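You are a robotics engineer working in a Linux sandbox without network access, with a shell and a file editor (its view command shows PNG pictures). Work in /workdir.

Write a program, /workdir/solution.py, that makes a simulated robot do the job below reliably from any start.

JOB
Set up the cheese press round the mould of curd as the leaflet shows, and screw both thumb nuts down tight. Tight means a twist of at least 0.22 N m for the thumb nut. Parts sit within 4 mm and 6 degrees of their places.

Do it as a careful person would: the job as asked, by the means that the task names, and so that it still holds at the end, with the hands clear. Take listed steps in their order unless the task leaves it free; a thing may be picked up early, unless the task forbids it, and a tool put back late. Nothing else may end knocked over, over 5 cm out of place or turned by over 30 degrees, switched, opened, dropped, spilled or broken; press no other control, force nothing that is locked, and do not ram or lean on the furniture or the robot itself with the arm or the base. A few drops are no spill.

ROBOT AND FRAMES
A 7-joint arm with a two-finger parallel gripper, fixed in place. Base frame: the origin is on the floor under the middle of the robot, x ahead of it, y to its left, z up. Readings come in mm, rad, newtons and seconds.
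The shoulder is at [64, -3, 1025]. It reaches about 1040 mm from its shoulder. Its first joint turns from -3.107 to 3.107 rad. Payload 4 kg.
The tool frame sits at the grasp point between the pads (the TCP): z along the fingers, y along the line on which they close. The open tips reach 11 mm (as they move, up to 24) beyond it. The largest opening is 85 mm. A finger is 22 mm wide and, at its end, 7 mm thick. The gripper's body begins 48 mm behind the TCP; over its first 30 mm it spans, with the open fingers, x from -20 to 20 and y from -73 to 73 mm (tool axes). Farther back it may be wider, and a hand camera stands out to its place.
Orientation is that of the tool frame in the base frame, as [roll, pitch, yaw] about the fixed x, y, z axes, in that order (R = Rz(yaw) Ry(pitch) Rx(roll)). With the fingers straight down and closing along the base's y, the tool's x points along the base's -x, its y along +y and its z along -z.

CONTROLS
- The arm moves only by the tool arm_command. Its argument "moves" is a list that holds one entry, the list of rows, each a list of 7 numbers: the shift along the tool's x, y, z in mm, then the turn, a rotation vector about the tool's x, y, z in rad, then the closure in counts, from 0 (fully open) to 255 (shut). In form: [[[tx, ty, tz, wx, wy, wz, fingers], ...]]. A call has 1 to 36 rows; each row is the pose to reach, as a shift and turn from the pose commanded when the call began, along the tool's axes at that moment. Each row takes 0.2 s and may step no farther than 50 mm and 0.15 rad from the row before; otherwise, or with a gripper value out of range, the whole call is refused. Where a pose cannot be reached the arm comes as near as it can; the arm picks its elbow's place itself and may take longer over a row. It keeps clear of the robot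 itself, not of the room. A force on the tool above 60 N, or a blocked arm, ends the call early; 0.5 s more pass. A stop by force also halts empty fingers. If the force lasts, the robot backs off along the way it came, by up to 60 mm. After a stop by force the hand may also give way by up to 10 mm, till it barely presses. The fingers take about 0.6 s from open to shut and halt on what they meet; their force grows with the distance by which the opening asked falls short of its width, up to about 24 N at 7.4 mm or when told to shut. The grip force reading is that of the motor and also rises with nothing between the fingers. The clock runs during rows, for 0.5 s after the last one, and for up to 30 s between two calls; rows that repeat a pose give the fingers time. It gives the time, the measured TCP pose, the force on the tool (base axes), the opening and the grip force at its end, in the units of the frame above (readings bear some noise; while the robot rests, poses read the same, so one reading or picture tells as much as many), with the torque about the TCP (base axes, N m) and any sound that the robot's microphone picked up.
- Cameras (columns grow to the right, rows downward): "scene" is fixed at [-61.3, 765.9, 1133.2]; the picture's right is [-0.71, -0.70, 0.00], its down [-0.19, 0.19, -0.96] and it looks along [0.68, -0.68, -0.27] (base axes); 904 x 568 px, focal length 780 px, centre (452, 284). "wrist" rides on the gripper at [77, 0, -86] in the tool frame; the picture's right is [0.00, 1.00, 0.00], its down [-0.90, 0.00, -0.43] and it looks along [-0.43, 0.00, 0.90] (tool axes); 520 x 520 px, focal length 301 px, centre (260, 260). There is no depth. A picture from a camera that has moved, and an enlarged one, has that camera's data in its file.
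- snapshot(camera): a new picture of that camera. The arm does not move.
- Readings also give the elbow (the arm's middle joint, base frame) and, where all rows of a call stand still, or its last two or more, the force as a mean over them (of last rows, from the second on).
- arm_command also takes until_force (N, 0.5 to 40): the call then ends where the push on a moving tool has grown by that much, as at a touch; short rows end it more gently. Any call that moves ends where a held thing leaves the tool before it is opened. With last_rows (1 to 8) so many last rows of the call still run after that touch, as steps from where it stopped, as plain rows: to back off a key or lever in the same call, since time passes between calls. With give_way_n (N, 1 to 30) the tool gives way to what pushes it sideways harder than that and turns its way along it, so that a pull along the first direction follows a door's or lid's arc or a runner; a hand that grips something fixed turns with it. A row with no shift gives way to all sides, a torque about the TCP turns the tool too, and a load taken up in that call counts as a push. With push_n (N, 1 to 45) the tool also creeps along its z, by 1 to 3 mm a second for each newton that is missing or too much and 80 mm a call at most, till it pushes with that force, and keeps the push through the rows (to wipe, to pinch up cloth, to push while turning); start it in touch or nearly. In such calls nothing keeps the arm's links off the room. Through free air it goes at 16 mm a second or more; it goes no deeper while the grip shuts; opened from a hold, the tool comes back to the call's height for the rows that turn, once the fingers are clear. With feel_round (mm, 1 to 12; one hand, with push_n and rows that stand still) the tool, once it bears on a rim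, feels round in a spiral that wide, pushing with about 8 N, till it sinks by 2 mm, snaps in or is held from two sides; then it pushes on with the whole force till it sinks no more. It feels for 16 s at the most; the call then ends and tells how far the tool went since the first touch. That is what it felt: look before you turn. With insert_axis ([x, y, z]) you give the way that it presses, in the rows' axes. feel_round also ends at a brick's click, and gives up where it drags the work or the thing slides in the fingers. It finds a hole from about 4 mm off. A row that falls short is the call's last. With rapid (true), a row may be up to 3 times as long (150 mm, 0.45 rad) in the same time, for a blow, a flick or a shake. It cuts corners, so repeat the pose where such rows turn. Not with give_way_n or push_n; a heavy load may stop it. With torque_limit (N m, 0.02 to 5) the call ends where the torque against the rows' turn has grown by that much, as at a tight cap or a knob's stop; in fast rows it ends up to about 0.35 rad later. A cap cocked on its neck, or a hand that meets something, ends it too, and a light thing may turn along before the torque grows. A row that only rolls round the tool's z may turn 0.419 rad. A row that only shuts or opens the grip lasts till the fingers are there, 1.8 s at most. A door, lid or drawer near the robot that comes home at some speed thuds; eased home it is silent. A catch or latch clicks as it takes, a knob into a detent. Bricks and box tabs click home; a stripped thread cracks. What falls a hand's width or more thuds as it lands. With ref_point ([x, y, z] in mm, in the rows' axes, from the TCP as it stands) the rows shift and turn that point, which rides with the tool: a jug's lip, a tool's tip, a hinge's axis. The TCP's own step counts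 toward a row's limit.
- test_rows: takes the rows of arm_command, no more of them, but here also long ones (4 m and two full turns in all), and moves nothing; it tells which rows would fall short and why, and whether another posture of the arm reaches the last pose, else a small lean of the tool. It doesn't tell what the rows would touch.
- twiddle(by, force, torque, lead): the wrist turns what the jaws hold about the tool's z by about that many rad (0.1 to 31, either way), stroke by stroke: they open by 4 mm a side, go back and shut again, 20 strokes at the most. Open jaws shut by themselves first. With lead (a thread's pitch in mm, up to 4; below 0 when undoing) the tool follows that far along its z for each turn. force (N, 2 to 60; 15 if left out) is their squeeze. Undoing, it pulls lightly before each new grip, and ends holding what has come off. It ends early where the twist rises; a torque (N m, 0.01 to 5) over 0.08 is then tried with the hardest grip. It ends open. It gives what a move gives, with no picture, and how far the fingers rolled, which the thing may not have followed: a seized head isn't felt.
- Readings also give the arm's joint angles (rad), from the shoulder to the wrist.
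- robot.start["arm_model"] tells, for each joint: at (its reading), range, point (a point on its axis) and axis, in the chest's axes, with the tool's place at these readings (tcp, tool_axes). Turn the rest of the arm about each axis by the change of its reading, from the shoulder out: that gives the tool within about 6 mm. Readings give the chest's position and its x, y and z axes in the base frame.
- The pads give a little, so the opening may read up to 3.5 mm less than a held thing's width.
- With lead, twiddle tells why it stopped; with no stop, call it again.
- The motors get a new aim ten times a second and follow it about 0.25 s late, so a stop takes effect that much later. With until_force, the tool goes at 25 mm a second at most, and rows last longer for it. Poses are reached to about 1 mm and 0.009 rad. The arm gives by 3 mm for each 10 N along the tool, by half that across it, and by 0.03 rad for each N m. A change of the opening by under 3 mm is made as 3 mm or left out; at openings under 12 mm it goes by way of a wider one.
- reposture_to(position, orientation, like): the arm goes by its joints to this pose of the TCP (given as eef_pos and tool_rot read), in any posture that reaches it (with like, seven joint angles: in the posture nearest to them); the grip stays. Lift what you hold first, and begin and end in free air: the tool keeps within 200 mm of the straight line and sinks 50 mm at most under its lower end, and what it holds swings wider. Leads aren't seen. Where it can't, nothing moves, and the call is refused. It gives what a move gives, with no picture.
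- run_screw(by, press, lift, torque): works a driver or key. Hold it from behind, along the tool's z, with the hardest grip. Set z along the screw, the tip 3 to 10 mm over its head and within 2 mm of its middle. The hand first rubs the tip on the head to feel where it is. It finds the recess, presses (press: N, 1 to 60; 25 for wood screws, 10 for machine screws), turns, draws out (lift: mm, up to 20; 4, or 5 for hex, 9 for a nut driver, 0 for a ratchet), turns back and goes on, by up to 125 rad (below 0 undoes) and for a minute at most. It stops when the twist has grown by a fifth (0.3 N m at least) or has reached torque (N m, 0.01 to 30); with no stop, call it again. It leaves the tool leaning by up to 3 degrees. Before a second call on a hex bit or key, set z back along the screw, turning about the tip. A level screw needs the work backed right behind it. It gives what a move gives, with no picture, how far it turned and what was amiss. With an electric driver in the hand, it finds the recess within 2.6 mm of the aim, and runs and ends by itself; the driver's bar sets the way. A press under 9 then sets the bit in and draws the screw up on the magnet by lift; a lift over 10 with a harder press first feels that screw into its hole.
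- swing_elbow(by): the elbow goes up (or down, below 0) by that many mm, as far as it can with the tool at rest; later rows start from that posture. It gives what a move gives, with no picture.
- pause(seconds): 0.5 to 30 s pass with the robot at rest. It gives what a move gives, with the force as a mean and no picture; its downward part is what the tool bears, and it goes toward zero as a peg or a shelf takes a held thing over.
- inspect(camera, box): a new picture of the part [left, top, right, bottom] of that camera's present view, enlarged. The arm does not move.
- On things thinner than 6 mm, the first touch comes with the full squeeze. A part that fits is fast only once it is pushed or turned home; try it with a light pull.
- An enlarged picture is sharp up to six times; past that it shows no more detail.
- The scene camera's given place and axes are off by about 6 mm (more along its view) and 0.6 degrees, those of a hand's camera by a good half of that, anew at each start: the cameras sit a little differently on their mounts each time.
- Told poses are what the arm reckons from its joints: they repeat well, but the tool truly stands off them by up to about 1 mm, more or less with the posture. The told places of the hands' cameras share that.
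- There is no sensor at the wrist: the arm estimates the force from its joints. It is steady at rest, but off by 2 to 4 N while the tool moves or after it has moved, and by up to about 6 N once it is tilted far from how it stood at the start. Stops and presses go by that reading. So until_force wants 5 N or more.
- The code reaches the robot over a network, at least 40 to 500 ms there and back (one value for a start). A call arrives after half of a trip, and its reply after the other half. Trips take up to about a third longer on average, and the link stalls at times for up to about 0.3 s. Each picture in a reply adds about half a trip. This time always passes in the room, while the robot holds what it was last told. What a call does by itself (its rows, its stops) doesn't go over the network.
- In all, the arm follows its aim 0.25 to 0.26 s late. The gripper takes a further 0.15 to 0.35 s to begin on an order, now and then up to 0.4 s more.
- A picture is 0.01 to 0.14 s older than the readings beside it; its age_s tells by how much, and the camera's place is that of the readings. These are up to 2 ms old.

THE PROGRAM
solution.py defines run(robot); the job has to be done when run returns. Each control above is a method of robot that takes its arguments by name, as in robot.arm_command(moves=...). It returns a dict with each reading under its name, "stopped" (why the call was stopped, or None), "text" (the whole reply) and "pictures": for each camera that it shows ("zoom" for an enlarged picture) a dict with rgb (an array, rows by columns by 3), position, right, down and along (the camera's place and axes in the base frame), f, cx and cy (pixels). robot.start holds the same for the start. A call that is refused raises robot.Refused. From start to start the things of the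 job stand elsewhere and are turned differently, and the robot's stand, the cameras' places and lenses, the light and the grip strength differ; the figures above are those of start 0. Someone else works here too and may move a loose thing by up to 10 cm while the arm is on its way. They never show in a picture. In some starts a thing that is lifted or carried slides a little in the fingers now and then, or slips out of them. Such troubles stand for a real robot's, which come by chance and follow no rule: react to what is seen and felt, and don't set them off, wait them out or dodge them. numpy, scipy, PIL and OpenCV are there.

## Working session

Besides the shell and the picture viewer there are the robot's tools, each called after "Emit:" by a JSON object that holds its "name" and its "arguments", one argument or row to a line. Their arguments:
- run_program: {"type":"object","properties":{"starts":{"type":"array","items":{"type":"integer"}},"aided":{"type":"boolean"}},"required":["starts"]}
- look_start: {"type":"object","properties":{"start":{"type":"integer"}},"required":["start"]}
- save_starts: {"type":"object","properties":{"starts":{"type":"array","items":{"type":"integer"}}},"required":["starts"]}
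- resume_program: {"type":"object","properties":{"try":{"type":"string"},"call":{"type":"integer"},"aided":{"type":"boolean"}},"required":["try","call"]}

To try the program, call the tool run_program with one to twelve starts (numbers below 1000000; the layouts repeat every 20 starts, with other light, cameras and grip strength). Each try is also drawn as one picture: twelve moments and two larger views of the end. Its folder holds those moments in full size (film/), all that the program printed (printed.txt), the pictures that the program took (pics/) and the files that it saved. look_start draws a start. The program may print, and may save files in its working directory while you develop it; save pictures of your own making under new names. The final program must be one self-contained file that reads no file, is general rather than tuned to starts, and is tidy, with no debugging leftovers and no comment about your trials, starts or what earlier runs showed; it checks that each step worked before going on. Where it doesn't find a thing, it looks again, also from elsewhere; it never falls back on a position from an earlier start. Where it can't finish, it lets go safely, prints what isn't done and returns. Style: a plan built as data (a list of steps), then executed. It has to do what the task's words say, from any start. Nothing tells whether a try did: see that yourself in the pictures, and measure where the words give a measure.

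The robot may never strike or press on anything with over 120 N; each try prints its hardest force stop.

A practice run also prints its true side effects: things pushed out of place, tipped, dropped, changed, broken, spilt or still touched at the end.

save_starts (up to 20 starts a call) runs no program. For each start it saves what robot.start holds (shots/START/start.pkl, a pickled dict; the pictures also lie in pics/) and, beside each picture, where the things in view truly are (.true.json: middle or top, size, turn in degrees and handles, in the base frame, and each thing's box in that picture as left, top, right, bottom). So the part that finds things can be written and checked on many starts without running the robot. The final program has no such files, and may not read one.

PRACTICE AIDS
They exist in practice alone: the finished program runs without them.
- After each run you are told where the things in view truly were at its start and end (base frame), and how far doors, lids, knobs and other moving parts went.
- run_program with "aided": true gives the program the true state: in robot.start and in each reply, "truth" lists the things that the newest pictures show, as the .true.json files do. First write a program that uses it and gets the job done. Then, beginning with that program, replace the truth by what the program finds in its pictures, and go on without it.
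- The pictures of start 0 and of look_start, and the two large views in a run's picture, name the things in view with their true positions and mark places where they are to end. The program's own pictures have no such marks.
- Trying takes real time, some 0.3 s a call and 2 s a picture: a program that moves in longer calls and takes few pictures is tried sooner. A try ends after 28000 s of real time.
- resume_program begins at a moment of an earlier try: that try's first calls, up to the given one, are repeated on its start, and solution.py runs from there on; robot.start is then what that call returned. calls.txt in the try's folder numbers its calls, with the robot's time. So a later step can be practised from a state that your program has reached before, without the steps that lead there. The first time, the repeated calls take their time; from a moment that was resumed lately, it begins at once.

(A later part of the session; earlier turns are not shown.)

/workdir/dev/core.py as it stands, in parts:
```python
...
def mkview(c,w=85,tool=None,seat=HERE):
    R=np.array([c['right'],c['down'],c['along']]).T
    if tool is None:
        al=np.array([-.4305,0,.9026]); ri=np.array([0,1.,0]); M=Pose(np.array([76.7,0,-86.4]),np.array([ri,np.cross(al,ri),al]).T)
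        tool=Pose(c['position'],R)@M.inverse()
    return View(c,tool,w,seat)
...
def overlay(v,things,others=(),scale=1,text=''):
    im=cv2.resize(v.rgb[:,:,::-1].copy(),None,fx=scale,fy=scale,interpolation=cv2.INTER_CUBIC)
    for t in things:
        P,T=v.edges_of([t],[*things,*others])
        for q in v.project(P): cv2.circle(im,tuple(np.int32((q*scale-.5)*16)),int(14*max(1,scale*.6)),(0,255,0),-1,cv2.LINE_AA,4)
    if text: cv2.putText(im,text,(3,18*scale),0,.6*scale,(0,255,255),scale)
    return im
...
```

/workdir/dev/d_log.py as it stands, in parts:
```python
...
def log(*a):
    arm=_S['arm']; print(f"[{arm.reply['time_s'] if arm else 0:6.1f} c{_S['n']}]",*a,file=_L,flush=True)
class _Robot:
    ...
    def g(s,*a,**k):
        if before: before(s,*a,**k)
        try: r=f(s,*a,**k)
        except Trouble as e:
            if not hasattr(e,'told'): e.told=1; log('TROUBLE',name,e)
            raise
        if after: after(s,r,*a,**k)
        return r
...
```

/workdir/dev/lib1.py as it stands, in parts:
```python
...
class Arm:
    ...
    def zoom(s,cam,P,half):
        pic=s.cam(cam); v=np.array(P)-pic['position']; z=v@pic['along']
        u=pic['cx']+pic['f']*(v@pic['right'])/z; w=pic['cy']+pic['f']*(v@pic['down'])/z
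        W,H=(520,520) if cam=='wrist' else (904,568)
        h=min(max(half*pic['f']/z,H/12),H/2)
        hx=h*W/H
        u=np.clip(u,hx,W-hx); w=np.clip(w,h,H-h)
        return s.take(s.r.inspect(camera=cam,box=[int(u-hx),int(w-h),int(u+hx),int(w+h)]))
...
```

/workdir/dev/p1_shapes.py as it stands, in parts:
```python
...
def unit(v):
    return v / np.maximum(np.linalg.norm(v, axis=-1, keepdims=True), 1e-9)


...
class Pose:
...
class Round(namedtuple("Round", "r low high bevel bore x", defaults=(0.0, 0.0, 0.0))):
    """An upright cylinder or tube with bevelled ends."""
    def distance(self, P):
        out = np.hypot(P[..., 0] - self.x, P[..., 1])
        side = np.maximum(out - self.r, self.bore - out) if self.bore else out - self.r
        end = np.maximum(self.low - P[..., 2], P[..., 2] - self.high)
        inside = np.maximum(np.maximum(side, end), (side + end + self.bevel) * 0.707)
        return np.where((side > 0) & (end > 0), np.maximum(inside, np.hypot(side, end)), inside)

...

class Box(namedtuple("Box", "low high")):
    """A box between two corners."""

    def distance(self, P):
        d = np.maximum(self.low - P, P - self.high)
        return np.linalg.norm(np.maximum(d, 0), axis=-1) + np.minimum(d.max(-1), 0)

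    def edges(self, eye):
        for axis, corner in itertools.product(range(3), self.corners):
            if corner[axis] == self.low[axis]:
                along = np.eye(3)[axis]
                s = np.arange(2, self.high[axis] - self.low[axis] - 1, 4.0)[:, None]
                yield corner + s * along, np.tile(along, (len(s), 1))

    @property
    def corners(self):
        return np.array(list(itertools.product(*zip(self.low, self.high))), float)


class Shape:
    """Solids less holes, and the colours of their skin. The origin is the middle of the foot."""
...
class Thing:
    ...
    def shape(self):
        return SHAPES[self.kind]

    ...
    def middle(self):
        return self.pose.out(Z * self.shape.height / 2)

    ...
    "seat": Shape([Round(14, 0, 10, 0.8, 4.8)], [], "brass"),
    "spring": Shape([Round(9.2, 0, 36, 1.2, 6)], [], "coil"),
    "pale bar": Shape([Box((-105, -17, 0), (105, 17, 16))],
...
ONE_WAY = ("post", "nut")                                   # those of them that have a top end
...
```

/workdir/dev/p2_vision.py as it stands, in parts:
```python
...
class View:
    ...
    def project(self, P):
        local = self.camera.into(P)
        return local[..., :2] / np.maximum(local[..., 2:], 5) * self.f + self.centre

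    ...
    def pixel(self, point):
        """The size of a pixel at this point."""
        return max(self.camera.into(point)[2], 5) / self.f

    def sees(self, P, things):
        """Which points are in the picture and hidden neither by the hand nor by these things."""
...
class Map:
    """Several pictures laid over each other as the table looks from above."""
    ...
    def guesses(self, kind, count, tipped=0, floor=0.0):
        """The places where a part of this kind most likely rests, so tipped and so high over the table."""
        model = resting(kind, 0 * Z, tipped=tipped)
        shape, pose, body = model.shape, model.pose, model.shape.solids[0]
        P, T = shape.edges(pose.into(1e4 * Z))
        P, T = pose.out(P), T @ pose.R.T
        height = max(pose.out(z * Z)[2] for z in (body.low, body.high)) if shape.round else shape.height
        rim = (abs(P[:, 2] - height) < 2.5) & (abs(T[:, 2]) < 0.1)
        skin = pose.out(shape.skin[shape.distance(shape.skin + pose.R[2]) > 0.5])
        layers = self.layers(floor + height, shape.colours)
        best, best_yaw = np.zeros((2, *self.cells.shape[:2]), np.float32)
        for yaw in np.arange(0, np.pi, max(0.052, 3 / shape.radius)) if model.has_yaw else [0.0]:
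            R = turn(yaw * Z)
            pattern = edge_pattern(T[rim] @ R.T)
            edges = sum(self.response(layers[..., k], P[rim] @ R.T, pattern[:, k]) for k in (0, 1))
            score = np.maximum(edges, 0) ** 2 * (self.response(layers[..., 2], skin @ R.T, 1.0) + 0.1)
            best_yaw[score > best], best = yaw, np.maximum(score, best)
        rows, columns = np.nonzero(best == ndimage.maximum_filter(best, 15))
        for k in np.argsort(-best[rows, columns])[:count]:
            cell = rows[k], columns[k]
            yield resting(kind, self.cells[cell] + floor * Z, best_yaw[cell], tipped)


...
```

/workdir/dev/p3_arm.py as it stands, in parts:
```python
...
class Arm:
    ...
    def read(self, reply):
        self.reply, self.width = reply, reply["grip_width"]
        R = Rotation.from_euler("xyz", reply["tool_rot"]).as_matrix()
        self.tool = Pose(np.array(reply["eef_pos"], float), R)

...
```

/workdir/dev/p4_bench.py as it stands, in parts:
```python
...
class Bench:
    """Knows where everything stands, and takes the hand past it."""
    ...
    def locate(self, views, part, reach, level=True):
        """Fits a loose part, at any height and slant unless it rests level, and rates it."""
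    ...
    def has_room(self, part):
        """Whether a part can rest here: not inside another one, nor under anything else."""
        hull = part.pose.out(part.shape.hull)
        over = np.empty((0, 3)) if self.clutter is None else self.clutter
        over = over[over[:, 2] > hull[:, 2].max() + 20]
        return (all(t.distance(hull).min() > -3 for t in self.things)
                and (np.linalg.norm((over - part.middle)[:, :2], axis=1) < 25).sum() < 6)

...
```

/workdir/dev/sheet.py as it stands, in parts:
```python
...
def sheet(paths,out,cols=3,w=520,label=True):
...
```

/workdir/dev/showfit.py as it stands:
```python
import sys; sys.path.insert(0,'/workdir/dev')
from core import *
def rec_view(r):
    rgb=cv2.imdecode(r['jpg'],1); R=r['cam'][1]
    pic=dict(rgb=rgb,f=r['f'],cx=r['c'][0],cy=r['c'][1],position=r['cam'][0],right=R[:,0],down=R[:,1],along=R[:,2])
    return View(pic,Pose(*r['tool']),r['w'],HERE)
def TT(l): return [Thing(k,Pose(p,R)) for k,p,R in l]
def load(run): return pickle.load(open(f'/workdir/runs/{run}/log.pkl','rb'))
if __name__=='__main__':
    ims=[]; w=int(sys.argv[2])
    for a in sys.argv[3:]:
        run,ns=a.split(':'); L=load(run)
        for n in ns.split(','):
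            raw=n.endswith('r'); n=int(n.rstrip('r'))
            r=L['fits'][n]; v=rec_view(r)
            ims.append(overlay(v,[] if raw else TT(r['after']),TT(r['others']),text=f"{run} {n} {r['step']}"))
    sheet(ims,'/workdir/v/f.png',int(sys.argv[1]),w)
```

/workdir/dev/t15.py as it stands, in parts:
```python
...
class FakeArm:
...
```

Emit:
{"name": "run_program", "arguments": {
  "starts": [0,2,5,8],
  "aided": true
}}

```text
start 0: the program ran to its end; ended at 314 s after 175 calls; force stops 0; side effects: none; picture: runs/023_start0/film.png
truly, at the start (base frame, mm): cheese press base middle [619.0, 179.0, 848.0], turned -90.0 degrees; gauge post middle [573.0, -189.0, 782.0], turned -105.0 degrees; whey pan middle [656.0, 408.0, 749.0], turned 170.0 degrees; cheese mould middle [485.0, 371.0, 776.0], turned 168.0 degrees; follower disc middle [653.0, -59.0, 753.0], turned 46.0 degrees; pusher block middle [495.0, -157.0, 760.0], turned 106.0 degrees; dark press bar middle [438.0, 156.0, 749.0], turned -96.0 degrees; pale top bar middle [507.0, 129.0, 748.0], turned -90.0 degrees; brass spring seat middle [437.0, -72.0, 745.0], turned 82.0 degrees; coil spring middle [725.0, 26.0, 758.0], turned 30.0 degrees; brass spring seat middle [558.0, -101.0, 745.0], turned -103.0 degrees; coil spring middle [487.0, -73.0, 758.0], turned 9.0 degrees; thumb nut middle [721.0, -165.0, 750.0], turned -151.0 degrees; thumb nut middle [502.0, -242.0, 750.0], turned -138.0 degrees
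truly, at the end (base frame, mm): cheese press base middle [619.0, 179.0, 848.0], turned -90.0 degrees; gauge post middle [420.0, -274.0, 749.0], turned 151.0 degrees; whey pan middle [656.0, 408.0, 749.0], turned 170.0 degrees; cheese mould middle [485.0, 371.0, 776.0], turned 168.0 degrees; follower disc middle [653.0, -59.0, 753.0], turned 46.0 degrees; pusher block middle [511.0, -177.0, 760.0], turned 44.0 degrees; dark press bar middle [438.0, 156.0, 749.0], turned -96.0 degrees; pale top bar middle [507.0, 129.0, 748.0], turned -90.0 degrees; brass spring seat middle [437.0, -72.0, 745.0], turned 82.0 degrees; coil spring middle [725.0, 26.0, 758.0], turned 30.0 degrees; brass spring seat middle [558.0, -101.0, 745.0], turned -103.0 degrees; coil spring middle [442.0, -126.0, 749.0], turned 138.0 degrees; thumb nut middle [721.0, -165.0, 750.0], turned -151.0 degrees; thumb nut middle [502.0, -243.0, 750.0], turned -60.0 degrees; leaflet middle [917.0, 208.0, 873.0], turned -80.0 degrees; salve tin middle [830.0, -245.0, 749.0], turned 90.0 degrees
truly, parts that move: green mailer right lid wing turns from 90 (shut) to 0 (open) degrees: 0 at the start, 0 to 0 on the way, 0 at the end
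 + fault)
<run_path>.Trouble: the arm stopped: out of reach

start 2: the program ran to its end; ended at 546 s after 285 calls; force stops 0; side effects: none; picture: runs/023_start2/film.png
truly, at the start (base frame, mm): cheese press base middle [579.0, 103.0, 848.0], turned -89.0 degrees; gauge post middle [542.0, -239.0, 782.0], turned -110.0 degrees; whey pan middle [621.0, 370.0, 749.0], turned -90.0 degrees; cheese mould middle [431.0, 316.0, 776.0], turned -114.0 degrees; follower disc middle [574.0, -124.0, 753.0], turned -166.0 degrees; pusher block middle [679.0, -165.0, 760.0], turned 4.0 degrees; dark press bar middle [388.0, 112.0, 749.0], turned -92.0 degrees; pale top bar middle [462.0, 100.0, 748.0], turned -90.0 degrees; brass spring seat middle [439.0, -162.0, 745.0], turned -165.0 degrees; coil spring middle [610.0, 276.0, 758.0], turned 179.0 degrees; brass spring seat middle [418.0, -48.0, 745.0], turned -5.0 degrees; coil spring middle [604.0, -301.0, 758.0], turned -175.0 degrees; thumb nut middle [366.0, -113.0, 750.0], turned 124.0 degrees; thumb nut middle [517.0, -296.0, 750.0], turned -30.0 degrees; leaflet middle [838.0, 21.0, 873.0], turned -86.0 degrees
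truly, at the end (base frame, mm): cheese press base middle [579.0, 103.0, 848.0], turned -89.0 degrees; gauge post middle [519.0, -223.0, 783.0], turned 117.0 degrees; whey pan middle [621.0, 370.0, 749.0], turned -90.0 degrees; cheese mould middle [431.0, 316.0, 776.0], turned -114.0 degrees; follower disc middle [574.0, -124.0, 753.0], turned -166.0 degrees; pusher block middle [693.0, -183.0, 760.0], turned -24.0 degrees; dark press bar middle [388.0, 112.0, 749.0], turned -92.0 degrees; pale top bar middle [462.0, 100.0, 748.0], turned -90.0 degrees; brass spring seat middle [439.0, -162.0, 745.0], turned -165.0 degrees; coil spring middle [610.0, 276.0, 758.0], turned 179.0 degrees; brass spring seat middle [418.0, -48.0, 745.0], turned -5.0 degrees; coil spring middle [546.0, -366.0, 749.0], turned -45.0 degrees; thumb nut middle [366.0, -113.0, 750.0], turned 124.0 degrees; thumb nut middle [520.0, -295.0, 750.0], turned -13.0 degrees; leaflet middle [426.0, -615.0, 873.0], turned 90.0 degrees; green mailer right lid wing middle [654.0, -493.0, 741.0], turned to 0.0 degrees (shut 90.0, open 0.0)
truly, parts that move: green mailer right lid wing turns from 90 (shut) to 0 (open) degrees: 0 at the start, 0 to 0 on the way, 0 at the end; green mailer right inner wall turns from 90 (shut) to 0 (open) degrees: 0 at the start, 0 to 0 on the way, 0 at the end

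start 5: the program ran to its end; ended at 327 s after 156 calls; force stops 0; side effects: none; picture: runs/023_start5/film.png
truly, at the start (base frame, mm): cheese press base middle [647.0, 268.0, 848.0], turned -104.0 degrees; gauge post middle [584.0, 10.0, 782.0], turned -119.0 degrees; whey pan middle [691.0, 490.0, 749.0], turned -100.0 degrees; cheese mould middle [506.0, 500.0, 776.0], turned 148.0 degrees; follower disc middle [712.0, -136.0, 753.0], turned 172.0 degrees; pusher block middle [539.0, -162.0, 760.0], turned -108.0 degrees; dark press bar middle [441.0, 224.0, 749.0], turned 93.0 degrees; pale top bar middle [512.0, 250.0, 748.0], turned -90.0 degrees; brass spring seat middle [425.0, 57.0, 745.0], turned 88.0 degrees; coil spring middle [737.0, 4.0, 758.0], turned 18.0 degrees; brass spring seat middle [699.0, 78.0, 745.0], turned -135.0 degrees; coil spring middle [489.0, 62.0, 758.0], turned 170.0 degrees; thumb nut middle [527.0, -16.0, 750.0], turned -36.0 degrees; thumb nut middle [638.0, 42.0, 750.0], turned 69.0 degrees
truly, at the end (base frame, mm): cheese press base middle [647.0, 268.0, 848.0], turned -104.0 degrees; gauge post middle [584.0, 10.0, 782.0], turned -119.0 degrees; whey pan middle [691.0, 490.0, 749.0], turned -100.0 degrees; cheese mould middle [506.0, 500.0, 776.0], turned 148.0 degrees; follower disc middle [712.0, -136.0, 753.0], turned 172.0 degrees; pusher block middle [520.0, -220.0, 760.0], turned -101.0 degrees; dark press bar middle [441.0, 224.0, 749.0], turned 93.0 degrees; pale top bar middle [512.0, 250.0, 748.0], turned -90.0 degrees; brass spring seat middle [425.0, 57.0, 745.0], turned 88.0 degrees; coil spring middle [737.0, 4.0, 758.0], turned 18.0 degrees; brass spring seat middle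 [699.0, 78.0, 745.0], turned -135.0 degrees; coil spring middle [488.0, -8.0, 749.0], turned 171.0 degrees; thumb nut middle [527.0, -14.0, 758.0], turned 45.0 degrees; thumb nut middle [638.0, 42.0, 750.0], turned 69.0 degrees; salve tin middle [830.0, -145.0, 749.0], turned 90.0 degrees; green mailer right lid wing middle [704.0, -343.0, 741.0], turned to 0.0 degrees (shut 90.0, open 0.0)
truly, parts that move: green mailer tuck flap turns from 90 (shut) to 0 (open) degrees: -0 at the start, -0 to -0 on the way, -0 at the end; green mailer right lid wing turns from 90 (shut) to 0 (open) degrees: 0 at the start, 0 to 0 on the way, 0 at the end

start 8: the program ran to its end; ended at 276 s after 151 calls; force stops 0; side effects: none; picture: runs/023_start8/film.png
truly, at the start (base frame, mm): cheese press base middle [631.0, 236.0, 848.0], turned -95.0 degrees; gauge post middle [588.0, -45.0, 782.0], turned -78.0 degrees; whey pan middle [696.0, 484.0, 749.0], turned -99.0 degrees; cheese mould middle [538.0, 460.0, 776.0], turned 153.0 degrees; follower disc middle [713.0, -28.0, 753.0], turned -137.0 degrees; pusher block middle [689.0, -142.0, 760.0], turned -5.0 degrees; dark press bar middle [434.0, 315.0, 749.0], turned -90.0 degrees; pale top bar middle [503.0, 249.0, 748.0], turned -88.0 degrees; brass spring seat middle [852.0, 39.0, 745.0], turned -19.0 degrees; coil spring middle [687.0, 386.0, 758.0], turned 55.0 degrees; brass spring seat middle [562.0, 26.0, 745.0], turned -75.0 degrees; coil spring middle [436.0, -15.0, 758.0], turned 117.0 degrees; thumb nut middle [442.0, 136.0, 750.0], turned -162.0 degrees; thumb nut middle [513.0, -63.0, 750.0], turned -43.0 degrees
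truly, at the end (base frame, mm): cheese press base middle [631.0, 236.0, 848.0], turned -95.0 degrees; gauge post middle [481.0, -186.0, 749.0], turned -38.0 degrees; whey pan middle [696.0, 484.0, 749.0], turned -99.0 degrees; cheese mould middle [538.0, 460.0, 776.0], turned 153.0 degrees; follower disc middle [713.0, -28.0, 753.0], turned -137.0 degrees; pusher block middle [717.0, -140.0, 760.0], turned 40.0 degrees; dark press bar middle [434.0, 315.0, 749.0], turned -90.0 degrees; pale top bar middle [503.0, 249.0, 748.0], turned -88.0 degrees; brass spring seat middle [852.0, 39.0, 745.0], turned -19.0 degrees; coil spring middle [687.0, 386.0, 758.0], turned 55.0 degrees; brass spring seat middle [562.0, 26.0, 745.0], turned -75.0 degrees; coil spring middle [453.0, 61.0, 749.0], turned -6.0 degrees; thumb nut middle [442.0, 136.0, 750.0], turned -162.0 degrees; thumb nut middle [514.0, -62.0, 758.0], turned 90.0 degrees; leaflet middle [905.0, 319.0, 873.0], turned -90.0 degrees
truly, parts that move: green mailer tuck flap turns from 90 (shut) to 0 (open) degrees: -0 at the start, -0 to -0 on the way, -0 at the end; green mailer right lid wing turns from 90 (shut) to 0 (open) degrees: 0 at the start, 0 to 0 on the way, 0 at the end
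 + fault)
<run_path>.Trouble: the arm stopped: out of reach
```

```bash
cd /workdir/runs && for s in 0 2 5 8; do echo "--- $s"; grep -v "fit#" 023_start$s/log.txt | grep -v "as much as" | grep -v "reposture_to.*\[\]" | cut -c1-170 | sed 's/^\[ *[0-9.]* //' ; done
```

```text
--- 0
c51] survey 13 clutter 1354 missing []
c51] == lay block
c51]   grip lean 0.0 roll 0.6 tipped 0 at [ 496.0 -158.0]
c64]   SOUND heard: thud
c66] == lay spring
c66]   grip lean 0.0 roll -0.1 tipped 0 at [488.1 -73.3]
c80]   SOUND heard: thud
c82] == lay post
c82]   grip lean 0.0 roll 0.1 tipped 0 at [ 573.8 -190.3]
c95]   SOUND heard: thud
c97] == lay nut
c97]   grip lean 1.02 roll 0.8 tipped 0 at [ 502.2 -242.9]
c108]   set down at [ 492.2 -242.9  757.3]
c117]   grip lean 1.02 roll 0.5 tipped 1 at [ 492.2 -242.9]
c129]   set down at [ 502.2 -242.9  760.0]
c139] == survey
c166]   exam#0 block tipped 0 level [ 512.6 -177.8  760.0] 0.80/0.39/0.94  err[ 1.6 -0.8  0.0] tilt0
c173]   exam#1 nut tipped 0 level [ 721.7 -165.4  750.0] 0.59/0.72/0.99  err[ 0.7 -0.4  0.0] tilt0
c173]   exam#2 nut tipped 2 level [ 721.5 -165.3  750.0] 0.44/0.49/0.39  err[ 0.5 -0.3  0.0] tilt0
c175]    arm_command [0.955, 1.412, 2.192, 1.569, 1.705, -1.587, -3.061] ['out of reach, approached as far as the arm can: row 13 (row 13: joint 7 at its end (1 i
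c175] TROUBLE survey the arm stopped: out of reach
c175] (p for p in poses if gaps(p, self.arm.width, obstacles).min() > 22), tool))
    ~~~~~~~~~~~^^^^^^^^^^^^^^^^^^^^^^^^^^^^^^^^^^^^^^^^^^^^^^^^^^^^^^^^^^^^^^^^^^^^^^^^^^^^^^^^^
  File "solution.py", line 795, in travel
    self.arm.follow(thinned(self.arm.aim, leg, 28 if self.held else 42))
    ~~~~~~~~~~~~~~~^^^^^^^^^^^^^^^^^^^^^^^^^^^^^^^^^^^^^^^^^^^^^^^^^^^^^
  File "solution.py", line 645, in follow
    raise Trouble("the arm stopped: " + fault)
<run_path>.Trouble: the arm stopped: out of reach

c175] real 261
--- 2
c51] survey 13 clutter 1426 missing []
c51] == lay block
c51]   grip lean 0.0 roll -0.5 tipped 0 at [ 680.8 -165.3]
c64]   SOUND heard: thud
c66] == lay spring
c66]   grip lean 0.0 roll -0.0 tipped 0 at [ 605.4 -300.9]
c79]   SOUND heard: thud
c81] == lay post
c81]   grip lean 0.0 roll -0.1 tipped 0 at [ 543.1 -238.6]
c94]   SOUND heard: thud
c95] == lay nut
c95]   grip lean 1.02 roll 0.3 tipped 0 at [ 518.1 -295.5]
c107]   set down at [ 508.1 -295.5  757.3]
c114]   grip lean 1.02 roll 0.6 tipped 1 at [ 508.1 -295.5]
c125]   set down at [ 518.1 -295.5  760.0]
c134] == survey
c161]   exam#0 block tipped 0 level [ 694.3 -183.1  760.0] 0.87/0.40/0.96  err[ 1.3 -0.1  0.0] tilt0
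c168]   exam#1 nut tipped 0 level [ 518.8 -295.3  750.0] 0.50/0.63/1.16  err[0.8 0.7 0.0] tilt180
c168]   exam#2 nut tipped 2 level [ 519.1 -295.3  750.0] 0.76/0.58/0.79  err[1.1 0.7 0.0] tilt180
c176]   exam#3 spring tipped 0 level [611.7 276.9 758.0] 0.68/0.79/0.67  err[1.7 0.9 0.0] tilt0
c183]   exam#4 post tipped 1 level [ 517.3 -224.2  749.0] 0.72/0.60/1.08 stripes 0.26 err[1.3 0.8 0.0] tilt90
c183]   exam#5 post tipped 1 level [ 517.3 -224.2  749.0] 0.78/0.53/1.02 stripes -0.25 err[1.3 0.8 0.0] tilt90
c183] survey 13 clutter 1426 missing []
c183] TRUE gauge post [516.0, -225.0, 749.0] 90 -119.0
c183] TRUE coil spring [546.0, -366.0, 749.0] 90 -45.0
c183] TRUE thumb nut [518.0, -296.0, 750.0] 180 -150.0
c183] == stand nut 2 [ 519.1 -295.3  750.0]
c183]   grip lean -0.55 roll 0.8 tipped 2 at [ 519.1 -295.3]
c194]   set down at [ 509.1 -295.3  757.3]
c208]   exam#6 nut tipped 1 level [ 520.4 -295.2  757.3] 0.66/0.64/0.66  err[ 1.4 -0.2  0.3] tilt90
c208]   exam#7 nut tipped 1 level [ 525.6 -295.4  757.3] 0.41/0.61/1.10  err[ 6.6 -0.4  0.3] tilt90
c208]   grip lean -0.55 roll 0.6 tipped 1 at [ 510.4 -295.6]
c219]   set down at [ 520.4 -295.2  740.0]
c234]   exam#8 nut tipped 0 level [ 521.5 -294.9  750.0] 0.69/0.61/1.16  err[1.5 0.1 0.0] tilt0
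c234]   exam#9 nut tipped 2 level [ 521.6 -294.6  750.0] 0.47/0.55/0.79  err[1.6 0.4 0.0] tilt0
c234] STOOD nut err[1.5 0.1 0.0] tilt0
c234] == stand post 1 [ 517.3 -224.2  749.0]
c234]   grip lean 0.0 roll -0.1 tipped 1 at [ 554.3 -245.0]
c245]   set down at [ 487.2 -254.2  749.0]
c258]   exam#10 post tipped 1 level [ 518.6 -223.2  749.0] 0.73/0.54/1.03 stripes 0.27 err[ 0.6 -0.2  0.0] tilt90
c258]   exam#11 post tipped 1 level [ 518.5 -223.3  749.0] 0.68/0.57/1.08 stripes -0.25 err[ 0.5 -0.3  0.0] tilt90
c258]   grip lean -0.47 roll 1.2 tipped 1 at [ 488.7 -253.3]
c269]   set down at [ 518.6 -223.2  740.0]
c285]   exam#12 post tipped 0 level [ 520.3 -222.7  782.5] 0.78/0.57/1.08 stripes 0.16 err[ 1.3  0.3 -0.5] tilt0
c285]   exam#13 post tipped 2 level [ 520.3 -222.7  782.5] 0.77/0.55/1.04 stripes -0.16 err[ 1.3  0.3 -0.5] tilt0
c285] STOOD post err[ 1.3  0.3 -0.5] tilt0
c285] real 398
--- 5
c52] survey 13 clutter 1534 missing []
c52] == lay block
c52]   grip lean 0.0 roll -0.2 tipped 0 at [ 537.2 -162.2]
c60] TROUBLE pick the block is not where it was seen
c60] lay failed the block is not where it was seen
c62] == lay spring
c62]   grip lean 0.0 roll 0.1 tipped 0 at [486.7  62.3]
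c75]   SOUND heard: thud
c77] == lay post
c77]   grip lean 0.0 roll -0.0 tipped 0 at [581.6  10.3]
c81] TROUBLE pick the nut has been moved
c81] lay failed the nut has been moved
c82] == lay nut
c82]   grip lean 1.02 roll 0.8 tipped 0 at [525.3 -16.6]
c94]   set down at [532.4 -23.6 757.3]
c105] cannot lay nut 1
c105] == survey
c135]   exam#0 block tipped 0 level [ 519.2 -220.1  760.0] 0.85/0.39/0.98  err[-0.8 -0.1  0.0] tilt0
c142]   exam#1 nut tipped 0 level [636.6  41.4 750.0] 0.67/0.76/0.97  err[-1.4 -0.6  0.0] tilt0
c142]   exam#2 nut tipped 2 level [636.0  41.8 750.0] 0.45/0.50/0.43  err[-2.0 -0.2  0.0] tilt0
c149]   exam#3 post tipped 0 level [581.9  10.5 782.5] 0.72/0.57/1.09 stripes 0.12 err[-2.1  0.5  0.5] tilt0
c149]   exam#4 post tipped 2 level [581.9  10.5 782.5] 0.75/0.53/1.05 stripes -0.12 err[-2.1  0.5  0.5] tilt0
c156]   exam#5 spring tipped 0 level [735.0   4.3 758.0] 0.61/0.81/0.67  err[-2.0  0.3  0.0] tilt0
c156] survey 13 clutter 1517 missing []
c156] TRUE coil spring [488.0, -8.0, 749.0] 90 171.0
c156] TRUE thumb nut [527.0, -14.0, 758.0] 90 45.0
c156] real 250
--- 8
c51] survey 13 clutter 1493 missing []
c51] == lay block
c51]   grip lean 0.0 roll -0.0 tipped 0 at [ 689.2 -143.5]
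c65]   SOUND heard: thud
c67] == lay spring
c67]   grip lean 0.0 roll 0.0 tipped 0 at [436.5 -16.1]
c81]   SOUND heard: thud
c82] == lay post
c82]   grip lean 0.0 roll 0.1 tipped 0 at [588.0 -47.1]
c95]   SOUND heard: thud, thud
c96] == lay nut
c96]   grip lean 1.02 roll -0.9 tipped 0 at [513.3 -64.5]
c108]   set down at [503.3 -64.5 757.3]
c116] cannot lay nut 1
c116] == survey
c143]   exam#0 block tipped 0 level [ 716.8 -142.1  760.0] 0.87/0.39/0.96  err[-0.2 -2.1  0.0] tilt0
c149]   exam#1 nut tipped 0 level [442.5 134.2 750.0] 0.72/0.71/1.06  err[ 0.5 -1.8  0.0] tilt0
c149]   exam#2 nut tipped 2 level [442.6 134.3 750.0] 0.49/0.44/0.43  err[ 0.6 -1.7  0.0] tilt0
c151]    arm_command [1.419, 1.536, 2.269, 1.567, 1.559, -1.672, -3.061] ['out of reach, approached as far as the arm can: row 13 (row 13: joint 7 at its end (1 i
c151] TROUBLE survey the arm stopped: out of reach
c151] (p for p in poses if gaps(p, self.arm.width, obstacles).min() > 22), tool))
    ~~~~~~~~~~~^^^^^^^^^^^^^^^^^^^^^^^^^^^^^^^^^^^^^^^^^^^^^^^^^^^^^^^^^^^^^^^^^^^^^^^^^^^^^^^^^
  File "solution.py", line 795, in travel
    self.arm.follow(thinned(self.arm.aim, leg, 28 if self.held else 42))
    ~~~~~~~~~~~~~~~^^^^^^^^^^^^^^^^^^^^^^^^^^^^^^^^^^^^^^^^^^^^^^^^^^^^^
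  File "solution.py", line 645, in follow
    raise Trouble("the arm stopped: " + fault)
<run_path>.Trouble: the arm stopped: out of reach

c151] real 240
```

```bash
cd /workdir/dev && python3 - <<'E'
s=open('p4_bench.py').read()
a='''        return (all(t.distance(hull).min() > -3 for t in self.things)
'''
assert a in s
s=s.replace(a,'''        return (all(t.distance(hull).min() > -3 and np.linalg.norm(t.middle - part.middle) > 8 for t in self.things)
''')
open('p4_bench.py','w').write(s)
E
cat > t30.py <<'E'
from t15 import *
TR={'023_start0':[('post',420,-274),('spring',442,-126)],'023_start2':[('post',516,-225),('spring',546,-366)],'023_start5':[('spring',488,-8),('nut',527,-14)],'023_start8':[('post',481,-186),('spring',453,61),('nut',514,-62)]}
def chart_of(run,k=-1):
    L=load(run); c=L['charts'][k]; b=Bench(FakeArm()); b.white=L['white']; b.clutter=c['clutter']; T=TT(c['things']); b.press=dict(zip(('base','rod 1','rod 2'),T)); b.loose=T[3:]
    return b,Map([rec_view(r) for r in c['views']],b.white)
def crop(v,p,r=45,things=()):
    im=overlay(v,things,(),3) if things else cv2.resize(v.rgb[:,:,::-1].copy(),None,fx=3,fy=3,interpolation=cv2.INTER_CUBIC)
    c=np.int32(v.project(p)*3); h=int(r/v.pixel(p)*3); im=cv2.copyMakeBorder(im,h,h,h,h,0); return cv2.resize(im[c[1]:c[1]+2*h,c[0]:c[0]+2*h],(200,200))
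if __name__=='__main__':
  ims=[]
  for run,l in TR.items():
    b,ch=chart_of(run)
    for kind,x,y in l:
        t0=time.time(); G=[g for g in ch.guesses(kind,40,1) if b.has_room(g)]; t1=time.time()-t0
        d=[np.hypot(g.middle[0]-x,g.middle[1]-y) for g in G]; k=int(np.argmin(d))
        R=[b.locate(ch.views,g,5) for g in G[:7]]; r=b.locate(ch.views,G[k],5)
        print(run,kind,'rank',k,'d %.0f'%d[k],'%.2f/%.2f'%r[:2],'others',['%.2f/%.2f'%q[:2] for q in R],'%.1fs'%t1)
        if kind!='post':
            p=np.array([x,y,749.]); V=sorted((v for v in ch.views if v.sees(p[None],[])[0]),key=lambda v:np.linalg.norm(v.project(p)-260))
            ims+=[crop(V[0],p),crop(V[min(1,len(V)-1)],p,things=[G[k]])]
  sheet(ims,'/workdir/v/f.png',6,200)
E
python3 t30.py
```

```text
023_start0 post rank 2 d 12 0.65/0.59 others ['0.28/0.57', '0.27/0.59', '0.65/0.59', '0.63/0.66', '0.17/0.29', '0.27/0.30', '0.35/0.19'] 2.2s
023_start0 spring rank 6 d 161 0.47/0.67 others ['0.13/0.85', '0.09/0.84', '0.09/0.96', '0.05/0.95', '0.03/0.69', '0.07/0.72', '0.23/0.73'] 1.2s
023_start2 post rank 0 d 2 0.69/0.56 others ['0.69/0.56', '0.25/0.48', '0.25/0.23', '0.34/0.26', '0.33/0.21', '0.12/0.51', '0.20/0.44'] 2.2s
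023_start2 spring rank 2 d 142 0.53/0.75 others ['0.12/0.97', '0.12/0.97', '0.53/0.75', '0.15/0.65', '0.07/0.84', '0.05/0.95', '0.11/0.89'] 1.2s
023_start5 spring rank 33 d 168 0.00/0.82 others ['0.10/0.95', '0.12/0.96', '0.16/0.67', '0.05/0.65', '0.00/0.93', '0.13/0.67', '0.00/0.70'] 1.2s
023_start5 nut rank 2 d 2 0.56/0.57 others ['0.17/0.63', '0.07/0.86', '0.56/0.57', '0.00/0.34', '0.06/0.79', '0.11/0.81', '0.00/0.55'] 1.2s
023_start8 post rank 0 d 9 0.64/0.54 others ['0.64/0.54', '0.28/0.40', '0.26/0.39', '0.24/0.41', '0.26/0.42', '0.25/0.40', '0.33/0.20'] 2.2s
023_start8 spring rank 33 d 100 0.07/0.91 others ['0.16/0.76', '0.04/0.92', '0.00/0.87', '0.00/0.91', '0.06/0.82', '0.14/0.83', '0.03/0.60'] 1.2s
023_start8 nut rank 0 d 1 0.67/0.60 others ['0.67/0.60', '0.08/0.90', '0.18/0.64', '0.23/0.56', '0.00/0.68', '0.18/0.60', '0.00/0.33'] 1.1s
```

View /workdir/v/f.png

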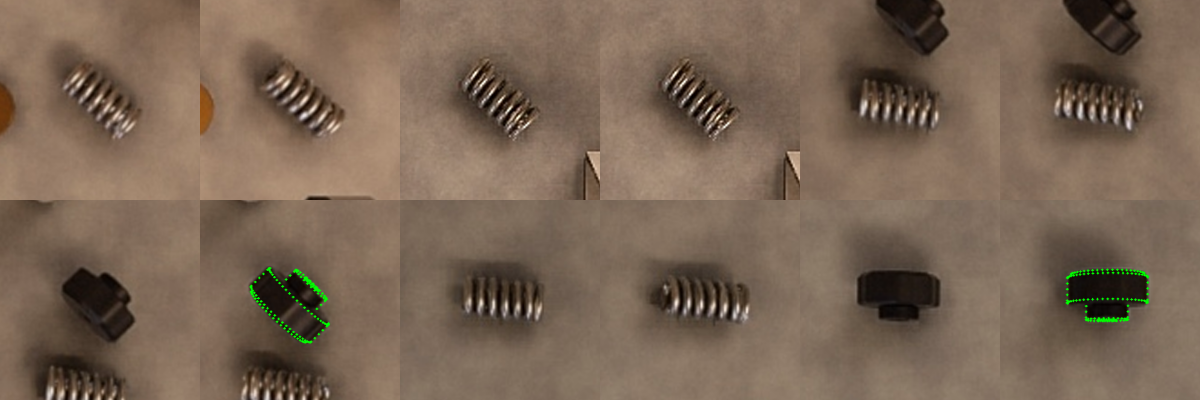

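```bash
cd /workdir/dev && python3 - <<'E'
def edit(f,*pairs):
    s=open(f).read()
    for a,b in pairs:
        assert a in s,a
        s=s.replace(a,b)
    open(f,'w').write(s)
edit('p1_shapes.py',('''class Box(namedtuple''','''class Coil(Round):
    """A tube that shows its turns when it is seen from the side."""

    def edges(self, eye):
        yield from super().edges(eye)
        if abs(unit(eye - Z * self.high / 2)[2]) < 0.72:
            for z in np.arange(3, self.high - 2, 3):
                yield from Round(self.r, z, z).edges()


class Box(namedtuple'''),('Shape([Round(9.2, 0, 36, 1.2, 6)]','Shape([Coil(9.2, 0, 36, 1.2, 6)]'))
edit('p2_vision.py',('''        rim = (abs(P[:, 2] - height) < 2.5) & (abs(T[:, 2]) < 0.1)
''','''        rim = (P[:, 2] > height - 2.5) & ((P[:, 2] < height + 2.5) | (tipped == 1)) & (abs(T[:, 2]) < 0.7)
'''),('np.arange(0, np.pi, max(0.052, 3 / shape.radius)) if model.has_yaw else [0.0]:','np.arange(0, sweep, max(0.052, 3 / shape.radius)) if model.has_yaw else [0.0]:'),
('''        best, best_yaw = np.zeros''','''        sweep = 2 * np.pi if kind in ONE_WAY else np.pi
        best, best_yaw = np.zeros'''))
E
cat > edit.py <<'E'
def edit(f,*pairs):
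    s=open(f).read()
    for a,b in pairs:
        assert a in s,a
        s=s.replace(a,b)
    open(f,'w').write(s)
def between(f,a,b,new):
    s=open(f).read(); i=s.index(a); j=s.index(b,i) if b else len(s); open(f,'w').write(s[:i]+new+s[j:])
E
python3 t30.py; cat > t31.py <<'E'
from t30 import *
import json
run='022_start36'; L=load(run); seat=Pose(*L['seat'])
P=sorted(glob.glob(f'/workdir/runs/{run}/pics/*zoom.png')); print([p.split('/')[-1][:3] for p in P][-48:])
C=[l for l in open(f'/workdir/runs/{run}/calls.txt')]
b=Bench(FakeArm()); b.white=L['white']; b.clutter=L['clutter']; T=TT(L['things']); b.press=dict(zip('abcdef',T)); b.loose=T[6:]
for sel in (P[-13:],P[-24:-14]):
    V=[mkview(vis.load(p),seat=seat) for p in sel]; ch=Map(V,b.white)
    for tp in(0,1):
        G=[g for g in ch.guesses('block',40,tp) if b.has_room(g)][:7]; R=[b.locate(V,g,5) for g in G]
        print(tp,[(np.int32(g.middle[:2]).tolist(),'%.2f/%.2f'%q[:2]) for g,q in zip(G,R)])
E
python3 t31.py
```

```text
023_start0 post rank 0 d 4 0.65/0.62 others ['0.65/0.62', '0.63/0.66', '0.28/0.57', '0.27/0.59', '0.30/0.57', '0.24/0.58', '0.37/0.90'] 3.9s
023_start0 spring rank 30 d 14 0.21/0.83 others ['0.29/0.80', '0.44/0.87', '0.36/0.69', '0.42/0.90', '0.40/0.88', '0.16/0.80', '0.31/0.74'] 1.2s
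023_start2 post rank 0 d 0 0.69/0.56 others ['0.69/0.56', '0.56/0.56', '0.34/0.26', '0.36/0.25', '0.33/0.20', '0.25/0.65', '0.22/0.22'] 3.8s
023_start2 spring rank 8 d 8 0.34/0.74 others ['0.34/0.83', '0.30/0.85', '0.26/0.91', '0.31/0.93', '0.30/0.92', '0.30/0.91', '0.19/0.79'] 1.2s
023_start5 spring rank 35 d 13 0.23/0.77 others ['0.44/0.89', '0.46/0.87', '0.40/0.89', '0.39/0.89', '0.38/0.86', '0.39/0.91', '0.15/0.77'] 1.1s
023_start5 nut rank 3 d 2 0.56/0.57 others ['0.39/0.83', '0.39/0.46', '0.14/0.49', '0.56/0.57', '0.22/0.45', '0.41/0.45', '0.42/0.23'] 1.7s
023_start8 post rank 0 d 2 0.59/0.59 others ['0.59/0.59', '0.32/0.41', '0.26/0.39', '0.32/0.38', '0.30/0.42', '0.25/0.40', '0.27/0.42'] 3.7s
023_start8 spring rank 25 d 8 0.30/0.77 others ['0.30/0.79', '0.43/0.83', '0.39/0.79', '0.45/0.87', '0.45/0.82', '0.41/0.82', '0.23/0.86'] 1.1s
023_start8 nut rank 0 d 3 0.67/0.60 others ['0.67/0.60', '0.26/0.56', '0.39/0.44', '0.26/0.43', '0.56/0.67', '0.48/0.34', '0.48/0.50'] 1.7s
['149', '158', '160', '162', '166', '168', '170', '172', '174', '176', '179', '184', '186', '188', '192', '195', '197', '199', '201', '204', '206', '208', '210', '212', '217', '219', '221', '224', '226', '228', '231', '233', '235', '237', '245', '251', '253', '255', '257', '260', '262', '264', '266', '269', '271', '273', '276', '278']
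0 [([831, -189], '0.28/0.64'), ([773, -194], '0.45/0.13'), ([777, 119], '0.16/0.25'), ([328, 584], '0.25/0.00'), ([327, 309], '0.08/0.14'), ([778, 187], '0.19/0.19'), ([775, 90], '0.17/0.07')]
1 [([831, -188], '0.38/0.57'), ([774, -197], '0.34/0.16'), ([781, 123], '0.29/0.22'), ([314, 463], '0.42/0.28'), ([790, -193], '0.22/0.18'), ([316, 353], '0.39/0.27'), ([316, 245], '0.37/0.26')]
0 [([831, -189], '0.27/0.64'), ([779, -195], '0.49/0.28'), ([786, 316], '0.18/0.09'), ([779, 122], '0.10/0.22'), ([503, -346], '0.29/0.00'), ([853, 468], '0.25/0.02'), ([886, -188], '0.30/0.00')]
1 [([833, -189], '0.43/0.55'), ([778, -193], '0.27/0.16'), ([793, -190], '0.23/0.16'), ([896, -190], '0.41/0.01'), ([560, 43], '0.23/0.03'), ([475, 15], '0.22/0.04'), ([402, 569], '0.57/0.00')]
```

View /workdir/v/f.png

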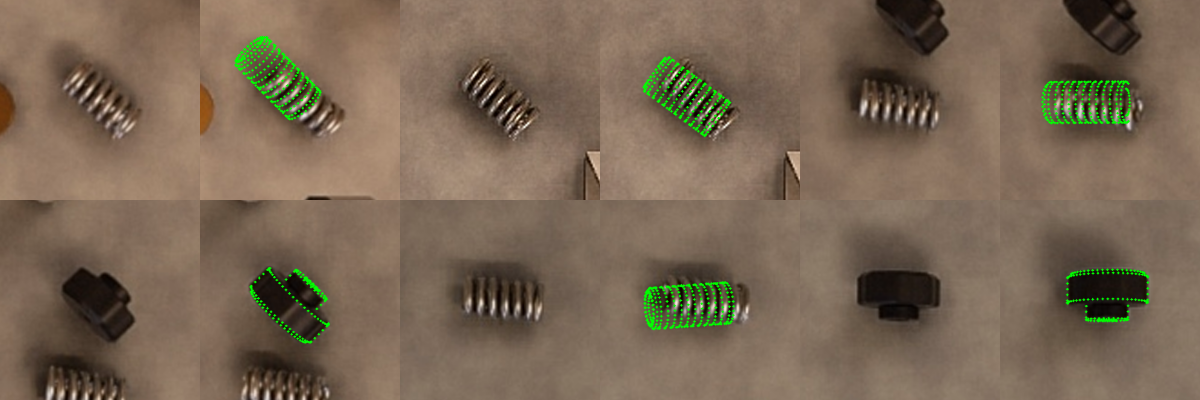

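```bash
cd /workdir/dev && cat > t32.py <<'E'
from t30 import *
run='022_start36'; L=load(run); seat=Pose(*L['seat'])
P=sorted(glob.glob(f'/workdir/runs/{run}/pics/*zoom.png'))
b=Bench(FakeArm()); b.white=L['white']; b.clutter=L['clutter']; T=TT(L['things']); b.press=dict(zip('abcdef',T)); b.loose=T[6:]
V=[mkview(vis.load(p),seat=seat) for p in P[-13:]]; ch=Map(V,b.white)
g=[g for g in ch.guesses('block',40,1) if b.has_room(g)][0]; p=g.middle; b.locate(V,g,5)
W=[v for v in V if v.sees(p[None],[])[0]]
ims=[crop(v,p,60) for v in W[:3]]+[crop(v,p,60,[g]) for v in W[:3]]
# busy images of the springs
for run,l in TR.items():
    b,ch=chart_of(run); x,y=[q[1:] for q in l if q[0]=='spring'][0]; p=np.array([x,y,749.])
    v=sorted((v for v in ch.views if v.sees(p[None],[])[0]),key=lambda v:np.linalg.norm(v.project(p)-260))[0]
    k=int(6/v.pixel(p))|1; K=cv2.getStructuringElement(cv2.MORPH_ELLIPSE,(k,k)); g=v.log.mean(2)
    r=cv2.morphologyEx(g,cv2.MORPH_CLOSE,K)-cv2.morphologyEx(g,cv2.MORPH_OPEN,K)
    v.rgb=np.uint8(np.clip(r*255,0,255))[...,None].repeat(3,2); ims.append(crop(v,p))
    if len(ims)==10:
        r=cv2.morphologyEx(g,cv2.MORPH_CLOSE,K); v.rgb=np.uint8(np.clip(np.exp(r),0,255))[...,None].repeat(3,2); ims.append(crop(v,p))
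        r=cv2.morphologyEx(g,cv2.MORPH_OPEN,K); v.rgb=np.uint8(np.clip(np.exp(r),0,255))[...,None].repeat(3,2); ims.append(crop(v,p))
sheet(ims,'/workdir/v/f.png',6,200)
E
python3 t32.py
```

```text
(no output)
```

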